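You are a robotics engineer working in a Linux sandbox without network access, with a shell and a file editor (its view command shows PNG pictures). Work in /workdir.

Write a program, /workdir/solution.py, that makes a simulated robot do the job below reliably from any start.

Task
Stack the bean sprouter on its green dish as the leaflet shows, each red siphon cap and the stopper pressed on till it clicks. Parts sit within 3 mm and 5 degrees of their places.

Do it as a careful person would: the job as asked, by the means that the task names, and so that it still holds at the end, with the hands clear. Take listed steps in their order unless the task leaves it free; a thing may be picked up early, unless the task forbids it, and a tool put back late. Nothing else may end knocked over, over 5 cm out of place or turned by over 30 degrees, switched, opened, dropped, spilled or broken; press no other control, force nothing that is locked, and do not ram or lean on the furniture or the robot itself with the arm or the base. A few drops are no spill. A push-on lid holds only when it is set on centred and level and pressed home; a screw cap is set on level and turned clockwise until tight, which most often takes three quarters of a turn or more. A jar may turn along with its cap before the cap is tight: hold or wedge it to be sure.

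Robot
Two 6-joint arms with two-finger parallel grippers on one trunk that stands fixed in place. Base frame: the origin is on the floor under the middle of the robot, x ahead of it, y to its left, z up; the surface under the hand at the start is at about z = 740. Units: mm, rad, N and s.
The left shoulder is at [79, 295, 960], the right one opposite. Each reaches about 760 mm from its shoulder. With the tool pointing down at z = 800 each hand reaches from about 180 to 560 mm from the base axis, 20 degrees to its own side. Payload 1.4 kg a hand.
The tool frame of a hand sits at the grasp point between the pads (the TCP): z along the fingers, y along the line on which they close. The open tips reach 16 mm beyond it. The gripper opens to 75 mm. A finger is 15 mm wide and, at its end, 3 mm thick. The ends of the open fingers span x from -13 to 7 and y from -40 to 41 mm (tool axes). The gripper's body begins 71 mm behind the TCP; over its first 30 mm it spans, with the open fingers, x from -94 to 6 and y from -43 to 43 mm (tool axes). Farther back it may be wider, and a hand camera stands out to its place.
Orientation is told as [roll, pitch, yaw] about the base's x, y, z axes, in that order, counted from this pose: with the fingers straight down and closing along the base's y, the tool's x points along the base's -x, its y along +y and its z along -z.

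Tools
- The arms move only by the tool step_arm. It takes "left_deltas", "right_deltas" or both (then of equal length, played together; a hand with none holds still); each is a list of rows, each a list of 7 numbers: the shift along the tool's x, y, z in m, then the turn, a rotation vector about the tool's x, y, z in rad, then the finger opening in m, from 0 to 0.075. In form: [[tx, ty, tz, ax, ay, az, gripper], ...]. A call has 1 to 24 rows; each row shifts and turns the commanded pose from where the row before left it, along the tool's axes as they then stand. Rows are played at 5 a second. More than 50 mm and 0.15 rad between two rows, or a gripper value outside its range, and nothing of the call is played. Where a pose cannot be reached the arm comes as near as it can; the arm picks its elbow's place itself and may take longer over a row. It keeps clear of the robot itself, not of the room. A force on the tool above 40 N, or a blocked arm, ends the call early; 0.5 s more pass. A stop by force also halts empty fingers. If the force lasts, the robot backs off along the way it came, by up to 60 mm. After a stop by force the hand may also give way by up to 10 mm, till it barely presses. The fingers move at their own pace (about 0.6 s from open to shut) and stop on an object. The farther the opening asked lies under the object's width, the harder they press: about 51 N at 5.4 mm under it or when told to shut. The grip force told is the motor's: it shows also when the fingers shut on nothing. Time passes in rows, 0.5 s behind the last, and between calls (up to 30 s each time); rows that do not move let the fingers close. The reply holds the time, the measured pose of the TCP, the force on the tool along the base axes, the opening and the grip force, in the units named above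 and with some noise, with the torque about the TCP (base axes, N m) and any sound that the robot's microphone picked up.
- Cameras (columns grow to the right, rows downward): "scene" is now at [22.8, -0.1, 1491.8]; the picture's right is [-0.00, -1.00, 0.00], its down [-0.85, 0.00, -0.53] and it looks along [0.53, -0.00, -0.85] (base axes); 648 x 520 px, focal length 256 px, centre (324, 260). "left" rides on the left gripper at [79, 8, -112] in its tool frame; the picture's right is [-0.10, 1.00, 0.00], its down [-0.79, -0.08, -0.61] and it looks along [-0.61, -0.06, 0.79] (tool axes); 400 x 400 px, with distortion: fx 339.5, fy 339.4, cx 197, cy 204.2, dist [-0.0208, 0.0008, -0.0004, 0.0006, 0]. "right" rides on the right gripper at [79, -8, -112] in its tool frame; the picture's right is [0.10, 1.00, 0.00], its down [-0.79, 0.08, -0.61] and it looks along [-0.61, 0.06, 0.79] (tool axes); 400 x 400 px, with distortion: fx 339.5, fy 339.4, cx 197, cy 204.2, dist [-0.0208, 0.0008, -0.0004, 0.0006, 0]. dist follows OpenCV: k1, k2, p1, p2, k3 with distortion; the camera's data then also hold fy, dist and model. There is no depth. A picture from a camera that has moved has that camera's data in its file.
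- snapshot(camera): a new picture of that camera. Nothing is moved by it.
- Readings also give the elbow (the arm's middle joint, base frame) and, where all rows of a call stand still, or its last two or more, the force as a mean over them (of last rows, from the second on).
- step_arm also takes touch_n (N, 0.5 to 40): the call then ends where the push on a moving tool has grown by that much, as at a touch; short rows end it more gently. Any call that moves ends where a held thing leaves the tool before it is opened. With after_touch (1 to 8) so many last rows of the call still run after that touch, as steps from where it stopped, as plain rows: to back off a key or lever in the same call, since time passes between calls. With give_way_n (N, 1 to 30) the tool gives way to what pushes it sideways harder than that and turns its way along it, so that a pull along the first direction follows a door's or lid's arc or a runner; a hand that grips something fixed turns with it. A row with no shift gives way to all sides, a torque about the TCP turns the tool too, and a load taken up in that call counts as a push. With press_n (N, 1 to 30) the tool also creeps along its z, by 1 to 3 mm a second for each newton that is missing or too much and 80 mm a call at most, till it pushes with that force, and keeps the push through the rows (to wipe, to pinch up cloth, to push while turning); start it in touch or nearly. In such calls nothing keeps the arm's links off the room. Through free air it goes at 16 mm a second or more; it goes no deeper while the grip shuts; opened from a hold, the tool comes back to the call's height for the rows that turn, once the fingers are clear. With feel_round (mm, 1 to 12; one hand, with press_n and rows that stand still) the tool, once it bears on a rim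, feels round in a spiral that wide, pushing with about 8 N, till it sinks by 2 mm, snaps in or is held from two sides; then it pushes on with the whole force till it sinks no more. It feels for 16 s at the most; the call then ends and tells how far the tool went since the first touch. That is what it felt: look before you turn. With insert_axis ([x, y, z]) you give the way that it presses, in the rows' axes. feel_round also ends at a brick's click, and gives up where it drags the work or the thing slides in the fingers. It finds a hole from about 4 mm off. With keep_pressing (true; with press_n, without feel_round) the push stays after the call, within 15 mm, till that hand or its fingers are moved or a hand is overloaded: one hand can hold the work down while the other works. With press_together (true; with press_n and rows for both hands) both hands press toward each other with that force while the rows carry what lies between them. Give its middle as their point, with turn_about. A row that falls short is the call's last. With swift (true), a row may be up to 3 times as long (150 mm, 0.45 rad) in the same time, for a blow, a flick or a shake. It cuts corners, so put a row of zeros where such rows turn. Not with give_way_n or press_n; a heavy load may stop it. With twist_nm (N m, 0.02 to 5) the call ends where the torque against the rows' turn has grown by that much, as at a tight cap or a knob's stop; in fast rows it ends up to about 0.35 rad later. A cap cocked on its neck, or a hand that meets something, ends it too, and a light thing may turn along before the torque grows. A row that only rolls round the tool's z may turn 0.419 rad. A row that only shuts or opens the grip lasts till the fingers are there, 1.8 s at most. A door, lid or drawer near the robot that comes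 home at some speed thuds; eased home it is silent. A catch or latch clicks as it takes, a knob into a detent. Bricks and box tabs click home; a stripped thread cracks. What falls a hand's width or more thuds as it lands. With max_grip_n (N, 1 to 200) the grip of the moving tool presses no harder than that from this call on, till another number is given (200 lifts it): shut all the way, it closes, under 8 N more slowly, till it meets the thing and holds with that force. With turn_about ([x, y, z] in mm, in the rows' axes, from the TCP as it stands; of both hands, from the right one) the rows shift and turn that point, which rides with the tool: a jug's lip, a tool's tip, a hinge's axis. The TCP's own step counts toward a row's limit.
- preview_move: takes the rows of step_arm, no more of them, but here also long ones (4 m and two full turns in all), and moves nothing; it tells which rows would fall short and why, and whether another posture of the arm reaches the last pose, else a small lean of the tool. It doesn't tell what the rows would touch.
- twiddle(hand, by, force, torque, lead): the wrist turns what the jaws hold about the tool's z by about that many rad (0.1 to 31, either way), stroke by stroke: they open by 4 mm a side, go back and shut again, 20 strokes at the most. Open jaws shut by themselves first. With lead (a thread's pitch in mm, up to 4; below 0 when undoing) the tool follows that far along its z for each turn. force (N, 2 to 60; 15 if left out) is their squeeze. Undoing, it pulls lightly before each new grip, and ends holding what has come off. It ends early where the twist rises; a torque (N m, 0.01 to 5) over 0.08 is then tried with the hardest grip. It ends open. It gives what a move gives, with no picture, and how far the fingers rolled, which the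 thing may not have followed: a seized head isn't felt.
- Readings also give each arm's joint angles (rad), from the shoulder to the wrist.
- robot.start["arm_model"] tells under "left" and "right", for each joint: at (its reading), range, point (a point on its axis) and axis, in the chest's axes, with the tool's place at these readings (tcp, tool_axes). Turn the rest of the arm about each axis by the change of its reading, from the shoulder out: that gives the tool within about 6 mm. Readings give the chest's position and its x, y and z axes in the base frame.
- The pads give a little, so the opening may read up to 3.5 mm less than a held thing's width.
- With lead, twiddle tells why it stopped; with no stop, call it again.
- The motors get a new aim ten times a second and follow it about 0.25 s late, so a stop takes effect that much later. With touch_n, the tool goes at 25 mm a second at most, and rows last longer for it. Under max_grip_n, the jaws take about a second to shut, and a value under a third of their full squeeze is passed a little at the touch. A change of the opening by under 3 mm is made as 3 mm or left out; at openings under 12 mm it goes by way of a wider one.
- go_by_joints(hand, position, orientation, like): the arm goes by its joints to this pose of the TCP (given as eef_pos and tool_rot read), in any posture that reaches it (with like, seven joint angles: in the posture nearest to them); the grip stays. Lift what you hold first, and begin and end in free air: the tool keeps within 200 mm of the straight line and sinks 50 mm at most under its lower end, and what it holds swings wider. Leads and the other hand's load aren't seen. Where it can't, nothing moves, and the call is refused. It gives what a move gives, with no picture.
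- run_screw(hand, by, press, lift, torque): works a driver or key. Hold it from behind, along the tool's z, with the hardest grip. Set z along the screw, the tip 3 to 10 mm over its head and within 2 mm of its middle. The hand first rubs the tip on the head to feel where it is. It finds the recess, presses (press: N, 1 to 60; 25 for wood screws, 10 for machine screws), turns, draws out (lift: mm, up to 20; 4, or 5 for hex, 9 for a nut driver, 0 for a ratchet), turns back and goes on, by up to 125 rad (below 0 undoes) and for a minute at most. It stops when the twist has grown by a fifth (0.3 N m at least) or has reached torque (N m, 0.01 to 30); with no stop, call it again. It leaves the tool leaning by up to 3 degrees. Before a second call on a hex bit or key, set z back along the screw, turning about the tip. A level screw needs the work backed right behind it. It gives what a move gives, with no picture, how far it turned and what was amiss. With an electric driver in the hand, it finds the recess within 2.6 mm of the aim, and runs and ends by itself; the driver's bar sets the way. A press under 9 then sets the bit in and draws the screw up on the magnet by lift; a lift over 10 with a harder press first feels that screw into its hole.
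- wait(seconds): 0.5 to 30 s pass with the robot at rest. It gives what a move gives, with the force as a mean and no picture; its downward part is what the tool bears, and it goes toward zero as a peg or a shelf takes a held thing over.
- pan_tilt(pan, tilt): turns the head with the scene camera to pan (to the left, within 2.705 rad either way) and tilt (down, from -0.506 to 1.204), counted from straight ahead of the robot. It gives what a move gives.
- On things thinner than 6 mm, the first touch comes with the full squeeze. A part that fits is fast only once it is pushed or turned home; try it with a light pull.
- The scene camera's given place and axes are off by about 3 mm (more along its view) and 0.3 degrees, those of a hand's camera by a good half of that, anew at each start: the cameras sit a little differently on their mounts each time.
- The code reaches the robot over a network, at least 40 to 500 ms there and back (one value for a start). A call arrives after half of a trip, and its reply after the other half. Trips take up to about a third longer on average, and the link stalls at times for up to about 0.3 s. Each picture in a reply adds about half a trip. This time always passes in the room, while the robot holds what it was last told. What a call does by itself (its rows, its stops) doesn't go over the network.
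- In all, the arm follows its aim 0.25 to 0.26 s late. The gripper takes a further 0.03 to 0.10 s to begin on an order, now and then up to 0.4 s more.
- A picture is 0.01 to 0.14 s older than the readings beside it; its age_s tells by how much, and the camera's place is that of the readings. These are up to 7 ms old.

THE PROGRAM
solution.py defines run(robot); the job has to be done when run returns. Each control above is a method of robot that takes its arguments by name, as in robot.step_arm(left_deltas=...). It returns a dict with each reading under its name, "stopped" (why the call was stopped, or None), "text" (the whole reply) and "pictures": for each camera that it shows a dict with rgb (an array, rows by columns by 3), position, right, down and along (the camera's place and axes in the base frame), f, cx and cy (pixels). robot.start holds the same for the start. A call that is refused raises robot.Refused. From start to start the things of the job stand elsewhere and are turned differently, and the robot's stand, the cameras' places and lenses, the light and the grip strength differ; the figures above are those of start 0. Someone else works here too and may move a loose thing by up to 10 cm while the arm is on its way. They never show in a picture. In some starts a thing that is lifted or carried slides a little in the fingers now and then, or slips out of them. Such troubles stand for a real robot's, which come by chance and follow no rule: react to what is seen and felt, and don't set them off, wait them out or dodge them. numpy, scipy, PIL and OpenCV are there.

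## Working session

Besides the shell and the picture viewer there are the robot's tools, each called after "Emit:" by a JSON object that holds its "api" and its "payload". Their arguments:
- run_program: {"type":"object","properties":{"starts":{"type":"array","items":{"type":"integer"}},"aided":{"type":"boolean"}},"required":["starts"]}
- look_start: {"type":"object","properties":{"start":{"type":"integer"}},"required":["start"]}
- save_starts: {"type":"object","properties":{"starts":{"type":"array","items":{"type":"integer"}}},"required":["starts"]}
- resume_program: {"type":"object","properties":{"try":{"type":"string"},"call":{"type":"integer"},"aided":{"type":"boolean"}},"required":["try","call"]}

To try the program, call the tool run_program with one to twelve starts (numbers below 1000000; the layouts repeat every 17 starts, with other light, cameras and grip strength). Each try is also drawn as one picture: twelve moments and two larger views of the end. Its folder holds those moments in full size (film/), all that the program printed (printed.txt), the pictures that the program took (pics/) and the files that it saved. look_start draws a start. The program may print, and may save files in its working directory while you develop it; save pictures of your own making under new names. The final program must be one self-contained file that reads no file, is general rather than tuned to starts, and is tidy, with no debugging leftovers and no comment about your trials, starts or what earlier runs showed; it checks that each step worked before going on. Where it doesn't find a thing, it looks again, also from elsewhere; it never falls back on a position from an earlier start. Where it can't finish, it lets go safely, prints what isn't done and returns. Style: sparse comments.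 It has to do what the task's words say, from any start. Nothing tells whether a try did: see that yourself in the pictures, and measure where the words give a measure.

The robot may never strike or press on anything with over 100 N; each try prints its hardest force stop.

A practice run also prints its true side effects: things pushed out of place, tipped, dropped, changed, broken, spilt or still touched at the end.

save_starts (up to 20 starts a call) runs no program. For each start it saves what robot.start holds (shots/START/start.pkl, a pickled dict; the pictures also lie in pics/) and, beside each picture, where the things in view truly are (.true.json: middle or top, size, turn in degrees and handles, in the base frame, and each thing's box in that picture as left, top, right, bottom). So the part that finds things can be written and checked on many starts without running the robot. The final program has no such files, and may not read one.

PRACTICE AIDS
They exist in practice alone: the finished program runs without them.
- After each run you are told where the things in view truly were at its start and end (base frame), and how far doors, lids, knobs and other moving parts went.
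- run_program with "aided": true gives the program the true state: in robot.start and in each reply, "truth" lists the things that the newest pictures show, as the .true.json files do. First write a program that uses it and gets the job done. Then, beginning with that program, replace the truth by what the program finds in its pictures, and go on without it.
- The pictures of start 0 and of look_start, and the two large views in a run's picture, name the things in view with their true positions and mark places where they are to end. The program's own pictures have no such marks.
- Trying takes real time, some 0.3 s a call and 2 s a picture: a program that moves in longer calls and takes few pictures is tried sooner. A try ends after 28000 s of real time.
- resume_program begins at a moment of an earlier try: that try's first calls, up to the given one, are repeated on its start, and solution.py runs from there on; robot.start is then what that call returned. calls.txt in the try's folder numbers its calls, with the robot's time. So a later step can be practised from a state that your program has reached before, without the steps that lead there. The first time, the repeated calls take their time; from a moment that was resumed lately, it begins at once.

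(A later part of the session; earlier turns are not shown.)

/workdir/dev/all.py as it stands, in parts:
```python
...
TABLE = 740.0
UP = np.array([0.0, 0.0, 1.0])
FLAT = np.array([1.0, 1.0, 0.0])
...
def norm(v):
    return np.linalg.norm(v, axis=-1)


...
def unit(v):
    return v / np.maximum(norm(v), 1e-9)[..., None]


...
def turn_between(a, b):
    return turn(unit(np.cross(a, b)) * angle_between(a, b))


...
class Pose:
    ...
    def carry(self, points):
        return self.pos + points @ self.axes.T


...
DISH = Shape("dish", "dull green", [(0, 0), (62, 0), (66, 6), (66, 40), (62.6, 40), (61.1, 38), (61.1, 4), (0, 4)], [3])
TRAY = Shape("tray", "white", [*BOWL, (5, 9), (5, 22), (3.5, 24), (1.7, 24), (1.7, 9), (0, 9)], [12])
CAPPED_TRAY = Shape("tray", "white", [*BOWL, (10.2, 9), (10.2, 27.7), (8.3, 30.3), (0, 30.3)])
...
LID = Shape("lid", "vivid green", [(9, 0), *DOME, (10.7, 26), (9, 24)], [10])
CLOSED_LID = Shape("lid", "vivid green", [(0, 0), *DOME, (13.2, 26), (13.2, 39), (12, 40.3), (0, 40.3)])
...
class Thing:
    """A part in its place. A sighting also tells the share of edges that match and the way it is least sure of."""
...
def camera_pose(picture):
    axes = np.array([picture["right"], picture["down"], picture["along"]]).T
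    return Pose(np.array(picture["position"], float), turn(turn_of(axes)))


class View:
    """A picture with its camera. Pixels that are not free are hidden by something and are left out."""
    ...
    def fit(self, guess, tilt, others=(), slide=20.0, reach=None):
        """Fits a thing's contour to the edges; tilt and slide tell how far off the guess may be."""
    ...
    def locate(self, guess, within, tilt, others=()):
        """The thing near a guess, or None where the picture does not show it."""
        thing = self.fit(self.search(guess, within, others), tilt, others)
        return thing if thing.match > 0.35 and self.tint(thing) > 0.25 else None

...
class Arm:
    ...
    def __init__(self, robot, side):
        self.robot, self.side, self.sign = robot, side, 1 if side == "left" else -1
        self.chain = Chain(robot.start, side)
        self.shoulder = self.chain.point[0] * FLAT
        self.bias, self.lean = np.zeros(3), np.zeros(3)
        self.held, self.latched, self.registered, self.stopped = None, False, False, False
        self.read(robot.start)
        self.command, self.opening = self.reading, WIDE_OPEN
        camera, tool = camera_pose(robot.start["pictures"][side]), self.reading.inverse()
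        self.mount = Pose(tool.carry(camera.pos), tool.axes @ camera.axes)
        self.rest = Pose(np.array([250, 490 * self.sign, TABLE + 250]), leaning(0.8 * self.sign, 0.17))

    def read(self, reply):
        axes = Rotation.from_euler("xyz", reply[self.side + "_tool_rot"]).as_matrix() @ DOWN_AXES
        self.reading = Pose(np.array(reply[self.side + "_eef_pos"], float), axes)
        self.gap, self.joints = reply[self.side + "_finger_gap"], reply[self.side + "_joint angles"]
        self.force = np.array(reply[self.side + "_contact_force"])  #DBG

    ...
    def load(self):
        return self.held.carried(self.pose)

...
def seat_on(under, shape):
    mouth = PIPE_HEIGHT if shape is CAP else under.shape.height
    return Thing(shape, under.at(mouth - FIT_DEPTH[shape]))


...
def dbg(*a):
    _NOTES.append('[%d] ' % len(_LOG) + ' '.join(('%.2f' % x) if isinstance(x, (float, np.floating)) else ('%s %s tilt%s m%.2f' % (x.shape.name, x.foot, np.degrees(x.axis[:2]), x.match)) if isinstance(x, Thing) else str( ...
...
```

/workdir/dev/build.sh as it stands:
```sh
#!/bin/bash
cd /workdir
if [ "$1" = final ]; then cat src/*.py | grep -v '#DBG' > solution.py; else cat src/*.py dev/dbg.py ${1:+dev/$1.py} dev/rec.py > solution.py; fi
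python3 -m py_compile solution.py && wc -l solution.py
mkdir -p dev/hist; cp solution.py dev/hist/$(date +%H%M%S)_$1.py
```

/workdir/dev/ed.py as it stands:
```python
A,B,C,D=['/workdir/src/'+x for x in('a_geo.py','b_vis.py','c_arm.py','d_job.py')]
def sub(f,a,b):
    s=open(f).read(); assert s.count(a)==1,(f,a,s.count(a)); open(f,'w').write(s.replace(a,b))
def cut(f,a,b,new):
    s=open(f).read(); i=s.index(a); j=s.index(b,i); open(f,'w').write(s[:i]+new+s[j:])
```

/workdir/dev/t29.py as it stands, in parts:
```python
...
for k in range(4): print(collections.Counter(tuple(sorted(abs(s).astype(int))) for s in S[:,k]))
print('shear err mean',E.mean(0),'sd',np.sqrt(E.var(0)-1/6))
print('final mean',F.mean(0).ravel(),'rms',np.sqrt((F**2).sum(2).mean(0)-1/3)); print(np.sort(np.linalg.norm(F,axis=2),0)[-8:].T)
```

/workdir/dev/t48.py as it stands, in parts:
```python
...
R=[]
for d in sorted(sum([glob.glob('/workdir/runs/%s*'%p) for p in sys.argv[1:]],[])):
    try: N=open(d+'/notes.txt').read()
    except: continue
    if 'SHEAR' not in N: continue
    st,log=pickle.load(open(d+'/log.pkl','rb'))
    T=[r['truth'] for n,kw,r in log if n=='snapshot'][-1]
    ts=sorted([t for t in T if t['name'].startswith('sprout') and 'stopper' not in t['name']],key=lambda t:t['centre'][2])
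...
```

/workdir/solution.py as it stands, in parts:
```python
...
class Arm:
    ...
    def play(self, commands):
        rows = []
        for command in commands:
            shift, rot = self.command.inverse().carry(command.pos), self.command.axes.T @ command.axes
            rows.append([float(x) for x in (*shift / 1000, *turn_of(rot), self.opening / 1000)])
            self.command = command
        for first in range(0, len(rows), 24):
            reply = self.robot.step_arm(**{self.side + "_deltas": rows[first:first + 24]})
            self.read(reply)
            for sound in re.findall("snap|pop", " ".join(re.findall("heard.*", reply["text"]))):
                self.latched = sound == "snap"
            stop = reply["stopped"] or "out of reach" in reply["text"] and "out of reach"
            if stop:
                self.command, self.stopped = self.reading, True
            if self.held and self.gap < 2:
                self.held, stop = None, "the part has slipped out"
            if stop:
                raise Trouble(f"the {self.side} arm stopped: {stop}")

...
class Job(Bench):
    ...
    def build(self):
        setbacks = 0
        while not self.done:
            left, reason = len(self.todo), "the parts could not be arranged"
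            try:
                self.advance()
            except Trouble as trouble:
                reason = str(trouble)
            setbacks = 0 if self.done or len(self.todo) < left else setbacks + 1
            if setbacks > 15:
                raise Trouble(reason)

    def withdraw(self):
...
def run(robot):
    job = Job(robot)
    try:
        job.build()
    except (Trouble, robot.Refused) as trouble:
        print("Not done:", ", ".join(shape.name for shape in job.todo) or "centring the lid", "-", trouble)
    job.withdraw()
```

```bash
cd /workdir/dev && cat lib.py | head -20 && cat > t49.py <<'E'
from lib import *
import glob,pickle,sys
np.set_printoptions(suppress=True,precision=2,linewidth=200)
E=[];M=[];names=[]
for d in sorted(sum([glob.glob('/workdir/runs/%s*'%p) for p in sys.argv[1:]],[])):
    try: N=open(d+'/notes.txt').read().split('\n')
    except: continue
    ks=[int(l[1:l.index(']')]) for l in N if 'SHEAR' in l]
    if not ks: continue
    st,log=pickle.load(open(d+'/log.pkl','rb'))
    for k in ks:
        snaps=[(kw['camera'],r) for n,kw,r in log[:k] if n=='snapshot']
        T=snaps[-1][1]['truth']
        ts=sorted([t for t in T if t['name'].startswith('sprout') and 'stopper' not in t['name']],key=lambda t:t['centre'][2])
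        if len(ts)!=5: continue
        P=np.array([t['centre'] for t in ts])*FLAT
        stack=[Thing(DISH,P[-1]+UP*TABLE)]
        for sh,sh2 in ((TRAY,CAPPED_TRAY),)*3+((LID,CLOSED_LID),):
            s=seat_on(stack[-1],sh); s.shape=sh2; stack.append(s)
        ac,of=[],[]
        for side in ('left','right'):
            pic=[r for c,r in snaps if c==side][-1]['pictures'][side]
            v=View(pic,camera_pose(pic)); seen=v.locate(stack[-1],35,0.1)
            if not seen: break
            level=turn_between(seen.axis,UP); fr=Pose(stack[-1].foot-level@seen.foot,level)
            v.eye,v.axes=fr.carry(v.eye),fr.axes@v.axes
            fs=[v.fit(t,0.0001,[u for u in stack if u is not t],reach=6) for t in stack]
            feet=np.array([f.foot for f in fs])
            ac.append(unit(np.cross(UP,feet[0]-v.eye))); of.append((feet-feet[0])@ac[-1])
        else:
            S=(np.linalg.pinv(ac)@of).T
            E.append((S-(P-P[0]))[:,:2]); 
            if k==ks[-1]: M.append(S[:,:2]); names.append(d[14:])
E=np.array(E);M=np.array(M)
print(len(E)); print('err mean',E.mean(0)); print('err std',E.std(0)); print('rel tray1 std',(E-E[:,1:2]).std(0))
print('step norms',np.percentile(np.linalg.norm(np.diff(M,axis=1),axis=2),[10,50,90,100],axis=0))
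for n,m in zip(names,M):
    if np.linalg.norm(m,axis=1).max()>2.5: print(n,np.linalg.norm(m,axis=1))
E
python3 t49.py 018 019 020 024 029 030 032 036 037
```

```text
import glob
exec(compile(''.join(open(f).read() for f in sorted(glob.glob('/workdir/src/*.py')))+open('/workdir/dev/dbg.py').read(),'/workdir/dev/all.py','exec'))
open('/workdir/dev/all.py','w').write(''.join(open(f).read() for f in sorted(glob.glob('/workdir/src/*.py')))+open('/workdir/dev/dbg.py').read())
_KEEP=True
SH={'sprouter dish':DISH,'sprouting tray':TRAY,'sprouter lid':LID,'siphon cap':CAP,'sprouter stopper':STOPPER}
142
err mean [[ 0.    0.  ]
 [ 0.9  -0.16]
 [ 0.96 -0.19]
 [ 0.86 -0.26]
 [ 0.76 -0.31]]
err std [[0.   0.  ]
 [0.5  0.66]
 [0.53 0.71]
 [0.54 0.69]
 [0.54 0.69]]
rel tray1 std [[0.5  0.66]
 [0.   0.  ]
 [0.39 0.47]
 [0.46 0.49]
 [0.41 0.51]]
step norms [[0.05 0.57 0.37 0.63]
 [0.12 0.84 0.8  0.89]
 [0.26 1.35 1.24 1.2 ]
 [1.42 1.51 1.57 1.54]]
```

```bash
cd /workdir && ls runs/036_start138; sed -n '355,366p' runs/036_start138/calls.txt | cut -c1-250; sed -n '112,116p' runs/036_start151/calls.txt | cut -c1-250; ls runs/036_start138/pics | wc -l; ls runs/036_start138/pics | head -5; du -sh runs; df -h /workdir | tail -1
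```

```text
calls.txt
film
film.png
log.pkl
notes.txt
pics
printed.txt
solution.py
355 713.4 s snapshot
356 715.1 s step_arm
357 715.5 s snapshot
358 716.2 s snapshot
359 719.1 s step_arm
360 720.4 s step_arm
361 726.1 s step_arm
362 731.8 s step_arm
363 733.2 s step_arm
364 734.9 s step_arm
365 737.0 s step_arm
366 742.7 s step_arm
112 219.0 s step_arm
113 220.3 s step_arm
114 221.8 s step_arm
115 222.8 s step_arm
116 224.1 s step_arm
318
000_left.json
000_left.png
000_right.json
000_right.png
000_scene.json
14G	runs
/dev/vda        252G   16G   66G  20% /
```

```bash
cd /workdir && PYTHONPATH=dev python3 - <<'E'
from ed import *
sub(D,'''                reason = str(trouble)
                dbg("TROUBLE", trouble)  #DBG
''','''                reason = str(trouble)
                print("Setback:", reason)
                dbg("TROUBLE", trouble)  #DBG
''')
sub(D,'''"centring the lid", "-", trouble)
    job.withdraw()
''','''"centring the lid", "-", trouble)
    finally:
        job.withdraw()
''')
sub(C,'''self.held, stop = None, "the part has slipped out"''','''self.held, stop = None, f"the {self.held.shape.name} has slipped out"''')
E
dev/build.sh final; tail -48 solution.py; cp -r src dev/src_v5
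```

```text
1342 solution.py
        self.done = norm(shear).max() < min(1.5 + 0.25 * self.lid_moves, 2.7)
        if not self.done:
            self.slide_lid(-shear[-1] - 0.6 * unit(shear.sum(0)))
            self.lid_moves += 1

    def advance(self):
        """Looks at the table and makes the next move."""
        self.free_hands()
        self.survey()
        if not all(arm.registered for arm in self.arms):
            for arm in self.arms:
                self.register(arm)
        elif self.todo:
            self.add_part()
        else:
            self.straighten()

    def build(self):
        setbacks = 0
        while not self.done:
            left, reason = len(self.todo), "the parts could not be arranged"
            try:
                self.advance()
            except Trouble as trouble:
                reason = str(trouble)
                print("Setback:", reason)
            setbacks = 0 if self.done or len(self.todo) < left else setbacks + 1
            if setbacks > 15:
                raise Trouble(reason)

    def withdraw(self):
        with suppress(Trouble, self.robot.Refused):
            self.free_hands()
        for arm in self.arms:
            with suppress(Trouble, self.robot.Refused):
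                if arm.opening == 0:
                    arm.release()
                self.park(arm)


def run(robot):
    job = Job(robot)
    try:
        job.build()
    except (Trouble, robot.Refused) as trouble:
        print("Not done:", ", ".join(shape.name for shape in job.todo) or "centring the lid", "-", trouble)
    finally:
        job.withdraw()
```

Emit:
{"api": "run_program", "payload": {"starts": [1003,1004,1005,1006,1007,1008,1009,1010,1011,1012]}}

```text
start 1003: the program ran to its end; ended at 721 s after 407 calls; force stops 0; side effects: none; picture: runs/038_start1003/film.png
truly, at the start (base frame, mm): sprouter dish middle [596.0, 84.0, 760.0], turned -179.0 degrees; sprouting tray middle [404.0, 274.0, 762.0], turned -109.0 degrees; sprouting tray middle [645.0, 252.0, 762.0], turned 70.0 degrees; sprouting tray middle [594.0, -196.0, 762.0], turned 13.0 degrees; sprouter lid middle [401.0, -212.0, 753.0], turned 124.0 degrees; siphon cap middle [436.0, 153.0, 751.0], turned -67.0 degrees; siphon cap middle [364.0, 121.0, 751.0], turned 53.0 degrees; siphon cap middle [503.0, -50.0, 751.0], turned 4.0 degrees; sprouter stopper middle [456.0, 87.0, 752.0], turned 174.0 degrees; lemon cone middle [360.0, -510.0, 765.0], turned -90.0 degrees; squeezer strainer middle [390.0, -400.0, 754.0], turned -90.0 degrees; lime cone middle [360.0, -600.0, 757.0], turned -90.0 degrees; squeezer jug middle [480.0, -520.0, 774.0], turned -90.0 degrees; squeezer cover middle [580.0, -410.0, 777.0], turned -90.0 degrees
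truly, at the end (base frame, mm): sprouter dish middle [438.0, -48.0, 760.0], turned 146.0 degrees; sprouting tray middle [437.0, -48.0, 795.0], turned -139.0 degrees; sprouting tray middle [437.0, -48.0, 869.0], turned 10.0 degrees; sprouting tray middle [436.0, -47.0, 832.0], turned 36.0 degrees; sprouter lid middle [437.0, -47.0, 897.0], turned 143.0 degrees; sprouter stopper middle [437.0, -47.0, 912.0], turned 140.0 degrees; lemon cone middle [360.0, -510.0, 765.0], turned -90.0 degrees; lime cone middle [360.0, -600.0, 757.0], turned -90.0 degrees; squeezer strainer middle [390.0, -400.0, 754.0], turned -90.0 degrees; squeezer jug middle [480.0, -520.0, 774.0], turned -90.0 degrees; squeezer cover middle [580.0, -410.0, 777.0], turned -90.0 degrees

start 1004: the program ran to its end; ended at 763 s after 454 calls; force stops 0; side effects: none; picture: runs/038_start1004/film.png
truly, at the start (base frame, mm): sprouter dish middle [540.0, -38.0, 760.0], turned 81.0 degrees; sprouting tray middle [310.0, 171.0, 762.0], turned -78.0 degrees; sprouting tray middle [530.0, 203.0, 762.0], turned 81.0 degrees; sprouting tray middle [579.0, -238.0, 762.0], turned 16.0 degrees; sprouter lid middle [342.0, -198.0, 753.0], turned -84.0 degrees; siphon cap middle [339.0, -89.0, 751.0], turned -102.0 degrees; siphon cap middle [332.0, 57.0, 751.0], turned 108.0 degrees; siphon cap middle [355.0, -308.0, 751.0], turned -38.0 degrees; sprouter stopper middle [386.0, -53.0, 752.0], turned -134.0 degrees; squeezer strainer middle [340.0, -450.0, 754.0], turned -90.0 degrees
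truly, at the end (base frame, mm): sprouter dish middle [454.0, -3.0, 760.0], turned 93.0 degrees; sprouting tray middle [453.0, -3.0, 795.0], turned -76.0 degrees; sprouting tray middle [453.0, -4.0, 832.0], turned 67.0 degrees; sprouting tray middle [454.0, -3.0, 869.0], turned 46.0 degrees; sprouter lid middle [455.0, -4.0, 897.0], turned -67.0 degrees; sprouter stopper middle [455.0, -4.0, 912.0], turned -172.0 degrees; lemon cone middle [310.0, -560.0, 765.0], turned -90.0 degrees; squeezer strainer middle [340.0, -450.0, 754.0], turned -90.0 degrees; lime cone middle [310.0, -650.0, 757.0], turned -90.0 degrees; squeezer jug middle [430.0, -570.0, 774.0], turned -90.0 degrees; squeezer cover middle [530.0, -460.0, 777.0], turned -90.0 degrees

start 1005: the program ran to its end; ended at 797 s after 407 calls; force stops 0; side effects: none; picture: runs/038_start1005/film.png
truly, at the start (base frame, mm): sprouter dish middle [510.0, 70.0, 760.0], turned -90.0 degrees; sprouting tray middle [397.0, 276.0, 762.0], turned -5.0 degrees; sprouting tray middle [607.0, 351.0, 762.0], turned 32.0 degrees; sprouting tray middle [634.0, -119.0, 762.0], turned -59.0 degrees; sprouter lid middle [425.0, -168.0, 753.0], turned -179.0 degrees; siphon cap middle [622.0, 84.0, 751.0], turned -59.0 degrees; siphon cap middle [529.0, 217.0, 751.0], turned -1.0 degrees; siphon cap middle [699.0, 181.0, 751.0], turned 168.0 degrees; sprouter stopper middle [300.0, 100.0, 752.0], turned 57.0 degrees; squeezer strainer middle [390.0, -350.0, 754.0], turned -90.0 degrees
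truly, at the end (base frame, mm): sprouter dish middle [411.0, 5.0, 760.0], turned -94.0 degrees; sprouting tray middle [411.0, 5.0, 795.0], turned -32.0 degrees; sprouting tray middle [409.0, 5.0, 832.0], turned -14.0 degrees; sprouting tray middle [410.0, 5.0, 869.0], turned -14.0 degrees; sprouter lid middle [412.0, 6.0, 897.0], turned -158.0 degrees; sprouter stopper middle [412.0, 6.0, 912.0], turned 52.0 degrees; lemon cone middle [360.0, -460.0, 765.0], turned -90.0 degrees; lime cone middle [360.0, -550.0, 757.0], turned -90.0 degrees; squeezer strainer middle [390.0, -350.0, 754.0], turned -90.0 degrees; squeezer jug middle [480.0, -470.0, 774.0], turned -90.0 degrees; squeezer cover middle [580.0, -360.0, 777.0], turned -90.0 degrees
Setback: the siphon cap is not where it was

start 1006: the program ran to its end; ended at 746 s after 392 calls; force stops 0; side effects: none; picture: runs/038_start1006/film.png
truly, at the start (base frame, mm): sprouter dish middle [558.0, 103.0, 760.0], turned -120.0 degrees; sprouting tray middle [388.0, 312.0, 762.0], turned 155.0 degrees; sprouting tray middle [567.0, 326.0, 762.0], turned -89.0 degrees; sprouting tray middle [613.0, -101.0, 762.0], turned 72.0 degrees; sprouter lid middle [359.0, -115.0, 753.0], turned 35.0 degrees; siphon cap middle [559.0, 222.0, 751.0], turned -178.0 degrees; siphon cap middle [304.0, 9.0, 751.0], turned 66.0 degrees; siphon cap middle [379.0, 91.0, 751.0], turned 169.0 degrees; sprouter stopper middle [488.0, -182.0, 752.0], turned 96.0 degrees; squeezer strainer middle [390.0, -350.0, 754.0], turned -90.0 degrees; lemon cone middle [360.0, -460.0, 765.0], turned -90.0 degrees; squeezer cover middle [580.0, -360.0, 777.0], turned -90.0 degrees; squeezer jug middle [480.0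, -470.0, 774.0], turned -90.0 degrees
truly, at the end (base frame, mm): sprouter dish middle [480.0, 7.0, 760.0], turned -135.0 degrees; sprouting tray middle [479.0, 7.0, 795.0], turned 129.0 degrees; sprouting tray middle [478.0, 6.0, 832.0], turned -116.0 degrees; sprouting tray middle [478.0, 7.0, 869.0], turned 111.0 degrees; sprouter lid middle [479.0, 8.0, 897.0], turned 39.0 degrees; sprouter stopper middle [479.0, 8.0, 912.0], turned 116.0 degrees; lemon cone middle [360.0, -460.0, 765.0], turned -90.0 degrees; lime cone middle [360.0, -550.0, 757.0], turned -90.0 degrees; squeezer strainer middle [390.0, -350.0, 754.0], turned -90.0 degrees; squeezer jug middle [480.0, -470.0, 774.0], turned -90.0 degrees; squeezer cover middle [580.0, -360.0, 777.0], turned -90.0 degrees

start 1007: the program ran to its end; ended at 998 s after 553 calls; force stops 0; side effects: none; picture: runs/038_start1007/film.png
truly, at the start (base frame, mm): sprouter dish middle [636.0, 54.0, 760.0], turned 86.0 degrees; sprouting tray middle [441.0, 295.0, 762.0], turned 139.0 degrees; sprouting tray middle [655.0, 274.0, 762.0], turned -123.0 degrees; sprouting tray middle [675.0, -137.0, 762.0], turned 14.0 degrees; sprouter lid middle [493.0, -154.0, 753.0], turned 172.0 degrees; siphon cap middle [410.0, 13.0, 751.0], turned -157.0 degrees; siphon cap middle [438.0, 129.0, 751.0], turned 142.0 degrees; siphon cap middle [390.0, 81.0, 751.0], turned -114.0 degrees; sprouter stopper middle [474.0, 12.0, 752.0], turned -110.0 degrees; squeezer strainer middle [440.0, -350.0, 754.0], turned -90.0 degrees; lemon cone middle [410.0, -460.0, 765.0], turned -90.0 degrees; squeezer cover middle [630.0, -360.0, 777.0], turned -90.0 degrees
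truly, at the end (base frame, mm): sprouter dish middle [479.0, 14.0, 760.0], turned 49.0 degrees; sprouting tray middle [478.0, 15.0, 795.0], turned 114.0 degrees; sprouting tray middle [478.0, 15.0, 832.0], turned -166.0 degrees; sprouting tray middle [478.0, 15.0, 869.0], turned 60.0 degrees; sprouter lid middle [478.0, 14.0, 897.0], turned -170.0 degrees; sprouter stopper middle [478.0, 14.0, 912.0], turned -108.0 degrees; lemon cone middle [410.0, -460.0, 765.0], turned -90.0 degrees; lime cone middle [410.0, -550.0, 757.0], turned -90.0 degrees; squeezer strainer middle [440.0, -350.0, 754.0], turned -90.0 degrees; squeezer jug middle [530.0, -470.0, 774.0], turned -90.0 degrees

start 1008: the program ran to its end; ended at 740 s after 413 calls; force stops 0; side effects: none; picture: runs/038_start1008/film.png
truly, at the start (base frame, mm): sprouter dish middle [511.0, 131.0, 760.0], turned -90.0 degrees; sprouting tray middle [394.0, 380.0, 762.0], turned -3.0 degrees; sprouting tray middle [584.0, 299.0, 762.0], turned -106.0 degrees; sprouting tray middle [646.0, -103.0, 762.0], turned 106.0 degrees; sprouter lid middle [375.0, -60.0, 753.0], turned -112.0 degrees; siphon cap middle [379.0, 279.0, 751.0], turned -31.0 degrees; siphon cap middle [509.0, -21.0, 751.0], turned -133.0 degrees; siphon cap middle [526.0, -106.0, 751.0], turned -88.0 degrees; sprouter stopper middle [381.0, 193.0, 752.0], turned 178.0 degrees; lemon cone middle [360.0, -410.0, 765.0], turned -90.0 degrees; lime cone middle [360.0, -500.0, 757.0], turned -90.0 degrees; squeezer strainer middle [390.0, -300.0, 754.0], turned -90.0 degrees; squeezer jug middle [480.0, -420.0, 774.0], turned -90.0 degrees; squeezer cover middle [580.0, -310.0, 777.0], turned -90.0 degrees
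truly, at the end (base frame, mm): sprouter dish middle [456.0, 81.0, 760.0], turned -91.0 degrees; sprouting tray middle [455.0, 80.0, 795.0], turned -37.0 degrees; sprouting tray middle [454.0, 79.0, 832.0], turned -152.0 degrees; sprouting tray middle [454.0, 80.0, 869.0], turned 146.0 degrees; sprouter lid middle [455.0, 81.0, 897.0], turned -92.0 degrees; sprouter stopper middle [455.0, 81.0, 912.0], turned -153.0 degrees; lime cone middle [360.0, -500.0, 757.0], turned -90.0 degrees; lemon cone middle [360.0, -410.0, 765.0], turned -90.0 degrees; squeezer jug middle [480.0, -420.0, 774.0], turned -90.0 degrees; squeezer strainer middle [390.0, -300.0, 754.0], turned -90.0 degrees; squeezer cover middle [580.0, -310.0, 777.0], turned -90.0 degrees

start 1009: the program ran to its end; ended at 652 s after 390 calls; force stops 0; side effects: none; picture: runs/038_start1009/film.png
truly, at the start (base frame, mm): sprouter dish middle [503.0, 38.0, 760.0], turned -2.0 degrees; sprouting tray middle [311.0, 301.0, 762.0], turned -11.0 degrees; sprouting tray middle [515.0, 353.0, 762.0], turned -31.0 degrees; sprouting tray middle [559.0, -176.0, 762.0], turned 108.0 degrees; sprouter lid middle [354.0, -175.0, 753.0], turned 31.0 degrees; siphon cap middle [330.0, 38.0, 751.0], turned -86.0 degrees; siphon cap middle [622.0, 151.0, 751.0], turned 18.0 degrees; siphon cap middle [289.0, 122.0, 751.0], turned -21.0 degrees; sprouter stopper middle [407.0, 139.0, 752.0], turned 153.0 degrees; squeezer strainer middle [340.0, -350.0, 754.0], turned -90.0 degrees; squeezer cover middle [530.0, -360.0, 777.0], turned -90.0 degrees
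truly, at the end (base frame, mm): sprouter dish middle [448.0, -5.0, 760.0], turned -10.0 degrees; sprouting tray middle [447.0, -4.0, 795.0], turned -29.0 degrees; sprouting tray middle [446.0, -4.0, 832.0], turned -65.0 degrees; sprouting tray middle [447.0, -4.0, 869.0], turned 123.0 degrees; sprouter lid middle [448.0, -3.0, 897.0], turned 46.0 degrees; sprouter stopper middle [448.0, -3.0, 912.0], turned 121.0 degrees; lemon cone middle [310.0, -460.0, 765.0], turned -90.0 degrees; lime cone middle [310.0, -550.0, 757.0], turned -90.0 degrees; squeezer jug middle [430.0, -470.0, 774.0], turned -90.0 degrees; squeezer strainer middle [340.0, -350.0, 754.0], turned -90.0 degrees; squeezer cover middle [530.0, -360.0, 777.0], turned -90.0 degrees

start 1010: the program ran to its end; ended at 839 s after 457 calls; force stops 0; side effects: none; picture: runs/038_start1010/film.png
truly, at the start (base frame, mm): sprouter dish middle [598.0, -52.0, 760.0], turned 26.0 degrees; sprouting tray middle [417.0, 121.0, 762.0], turned 91.0 degrees; sprouting tray middle [610.0, 233.0, 762.0], turned 75.0 degrees; sprouting tray middle [589.0, -241.0, 762.0], turned -177.0 degrees; sprouter lid middle [425.0, -307.0, 753.0], turned 12.0 degrees; siphon cap middle [468.0, 4.0, 751.0], turned 100.0 degrees; siphon cap middle [468.0, -157.0, 751.0], turned 168.0 degrees; siphon cap middle [389.0, -50.0, 751.0], turned 136.0 degrees; sprouter stopper middle [461.0, -64.0, 752.0], turned 85.0 degrees; squeezer strainer middle [440.0, -450.0, 754.0], turned -90.0 degrees; lemon cone middle [410.0, -560.0, 765.0], turned -90.0 degrees; squeezer cover middle [630.0, -460.0, 777.0], turned -90.0 degrees
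truly, at the end (base frame, mm): sprouter dish middle [512.0, -12.0, 760.0], turned 51.0 degrees; sprouting tray middle [510.0, -12.0, 832.0], turned 92.0 degrees; sprouting tray middle [511.0, -12.0, 869.0], turned 54.0 degrees; sprouting tray middle [511.0, -12.0, 795.0], turned -149.0 degrees; sprouter lid middle [512.0, -12.0, 897.0], turned 46.0 degrees; sprouter stopper middle [512.0, -12.0, 912.0], turned 86.0 degrees; lemon cone middle [410.0, -560.0, 765.0], turned -90.0 degrees; squeezer strainer middle [440.0, -450.0, 754.0], turned -90.0 degrees; lime cone middle [410.0, -650.0, 757.0], turned -90.0 degrees; squeezer jug middle [530.0, -570.0, 774.0], turned -90.0 degrees; squeezer cover middle [630.0, -460.0, 777.0], turned -90.0 degrees

start 1011: the program ran to its end; ended at 776 s after 478 calls; force stops 0; side effects: none; picture: runs/038_start1011/film.png
truly, at the start (base frame, mm): sprouter dish middle [547.0, 52.0, 760.0], turned -67.0 degrees; sprouting tray middle [302.0, 242.0, 762.0], turned -5.0 degrees; sprouting tray middle [524.0, 246.0, 762.0], turned 26.0 degrees; sprouting tray middle [523.0, -254.0, 762.0], turned 92.0 degrees; sprouter lid middle [344.0, -228.0, 753.0], turned 73.0 degrees; siphon cap middle [300.0, -63.0, 751.0], turned -117.0 degrees; siphon cap middle [411.0, 123.0, 751.0], turned 31.0 degrees; siphon cap middle [341.0, 86.0, 751.0], turned 129.0 degrees; sprouter stopper middle [361.0, -23.0, 752.0], turned 164.0 degrees; squeezer strainer middle [340.0, -400.0, 754.0], turned -90.0 degrees
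truly, at the end (base frame, mm): sprouter dish middle [477.0, 15.0, 760.0], turned -61.0 degrees; sprouting tray middle [476.0, 15.0, 795.0], turned -14.0 degrees; sprouting tray middle [476.0, 16.0, 832.0], turned 10.0 degrees; sprouting tray middle [476.0, 15.0, 869.0], turned 128.0 degrees; sprouter lid middle [477.0, 15.0, 897.0], turned 96.0 degrees; sprouter stopper middle [477.0, 15.0, 912.0], turned 179.0 degrees; lemon cone middle [310.0, -510.0, 765.0], turned -90.0 degrees; lime cone middle [310.0, -600.0, 757.0], turned -90.0 degrees; squeezer strainer middle [340.0, -400.0, 754.0], turned -90.0 degrees; squeezer jug middle [430.0, -520.0, 774.0], turned -90.0 degrees; squeezer cover middle [530.0, -410.0, 777.0], turned -90.0 degrees
Setback: the dish is not where it was

start 1012: the program ran to its end; ended at 742 s after 425 calls; force stops 0; side effects: none; picture: runs/038_start1012/film.png
truly, at the start (base frame, mm): sprouter dish middle [489.0, 106.0, 760.0], turned -76.0 degrees; sprouting tray middle [323.0, 291.0, 762.0], turned 85.0 degrees; sprouting tray middle [553.0, 305.0, 762.0], turned 72.0 degrees; sprouting tray middle [546.0, -150.0, 762.0], turned 92.0 degrees; sprouter lid middle [354.0, -188.0, 753.0], turned -68.0 degrees; siphon cap middle [486.0, -4.0, 751.0], turned -173.0 degrees; siphon cap middle [412.0, -44.0, 751.0], turned 140.0 degrees; siphon cap middle [356.0, -23.0, 751.0], turned -114.0 degrees; sprouter stopper middle [276.0, -68.0, 752.0], turned 7.0 degrees; squeezer strainer middle [340.0, -350.0, 754.0], turned -90.0 degrees; squeezer cover middle [530.0, -360.0, 777.0], turned -90.0 degrees; lemon cone middle [310.0, -460.0, 765.0], turned -90.0 degrees
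truly, at the end (base frame, mm): sprouter dish middle [444.0, 73.0, 760.0], turned -74.0 degrees; sprouting tray middle [443.0, 75.0, 795.0], turned 69.0 degrees; sprouting tray middle [443.0, 75.0, 832.0], turned 53.0 degrees; sprouting tray middle [443.0, 74.0, 869.0], turned 111.0 degrees; sprouter lid middle [444.0, 73.0, 897.0], turned -44.0 degrees; sprouter stopper middle [444.0, 73.0, 912.0], turned 36.0 degrees; lemon cone middle [310.0, -460.0, 765.0], turned -90.0 degrees; lime cone middle [310.0, -550.0, 757.0], turned -90.0 degrees; squeezer strainer middle [340.0, -350.0, 754.0], turned -90.0 degrees; squeezer jug middle [430.0, -470.0, 774.0], turned -90.0 degrees; squeezer cover middle [530.0, -360.0, 777.0], turned -90.0 degrees
```

```bash
cd /workdir && cat > dev/t50.py <<'E'
import glob,sys,cv2,json,re,numpy as np
rows=[]
for d in sorted(glob.glob('/workdir/runs/%s*'%sys.argv[1])):
    fs=sorted(glob.glob(d+'/pics/*.png'),key=lambda f:int(f.split('/')[-1].split('_')[0]))
    sc=[f for f in fs if 'scene' in f][-9:]
    last=cv2.imread(sc[-1]).astype(int)
    g=(2*last[...,1]-last[...,0]-last[...,2]>50).astype(np.uint8); g[:,420:]=0
    n,l,s,c=cv2.connectedComponentsWithStats(g); x,y=c[1+s[1:,4].argmax()].astype(int)
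    row=[cv2.resize(cv2.imread(f)[y-30:y+60,x-45:x+45],(130,130),interpolation=cv2.INTER_CUBIC) for f in sc]
    row+=[cv2.resize(cv2.imread([f for f in fs if k in f][-1])[0:260,70:330],(130,130),interpolation=cv2.INTER_AREA) for k in ('left','right')]
    r=np.hstack(row); cv2.putText(r,d.split('start')[1],(2,14),0,.5,(0,255,255)); rows.append(r)
cv2.imwrite('/workdir/m0.png',np.vstack(rows))
E
python3 dev/t50.py 038
```

```text
(no output)
```

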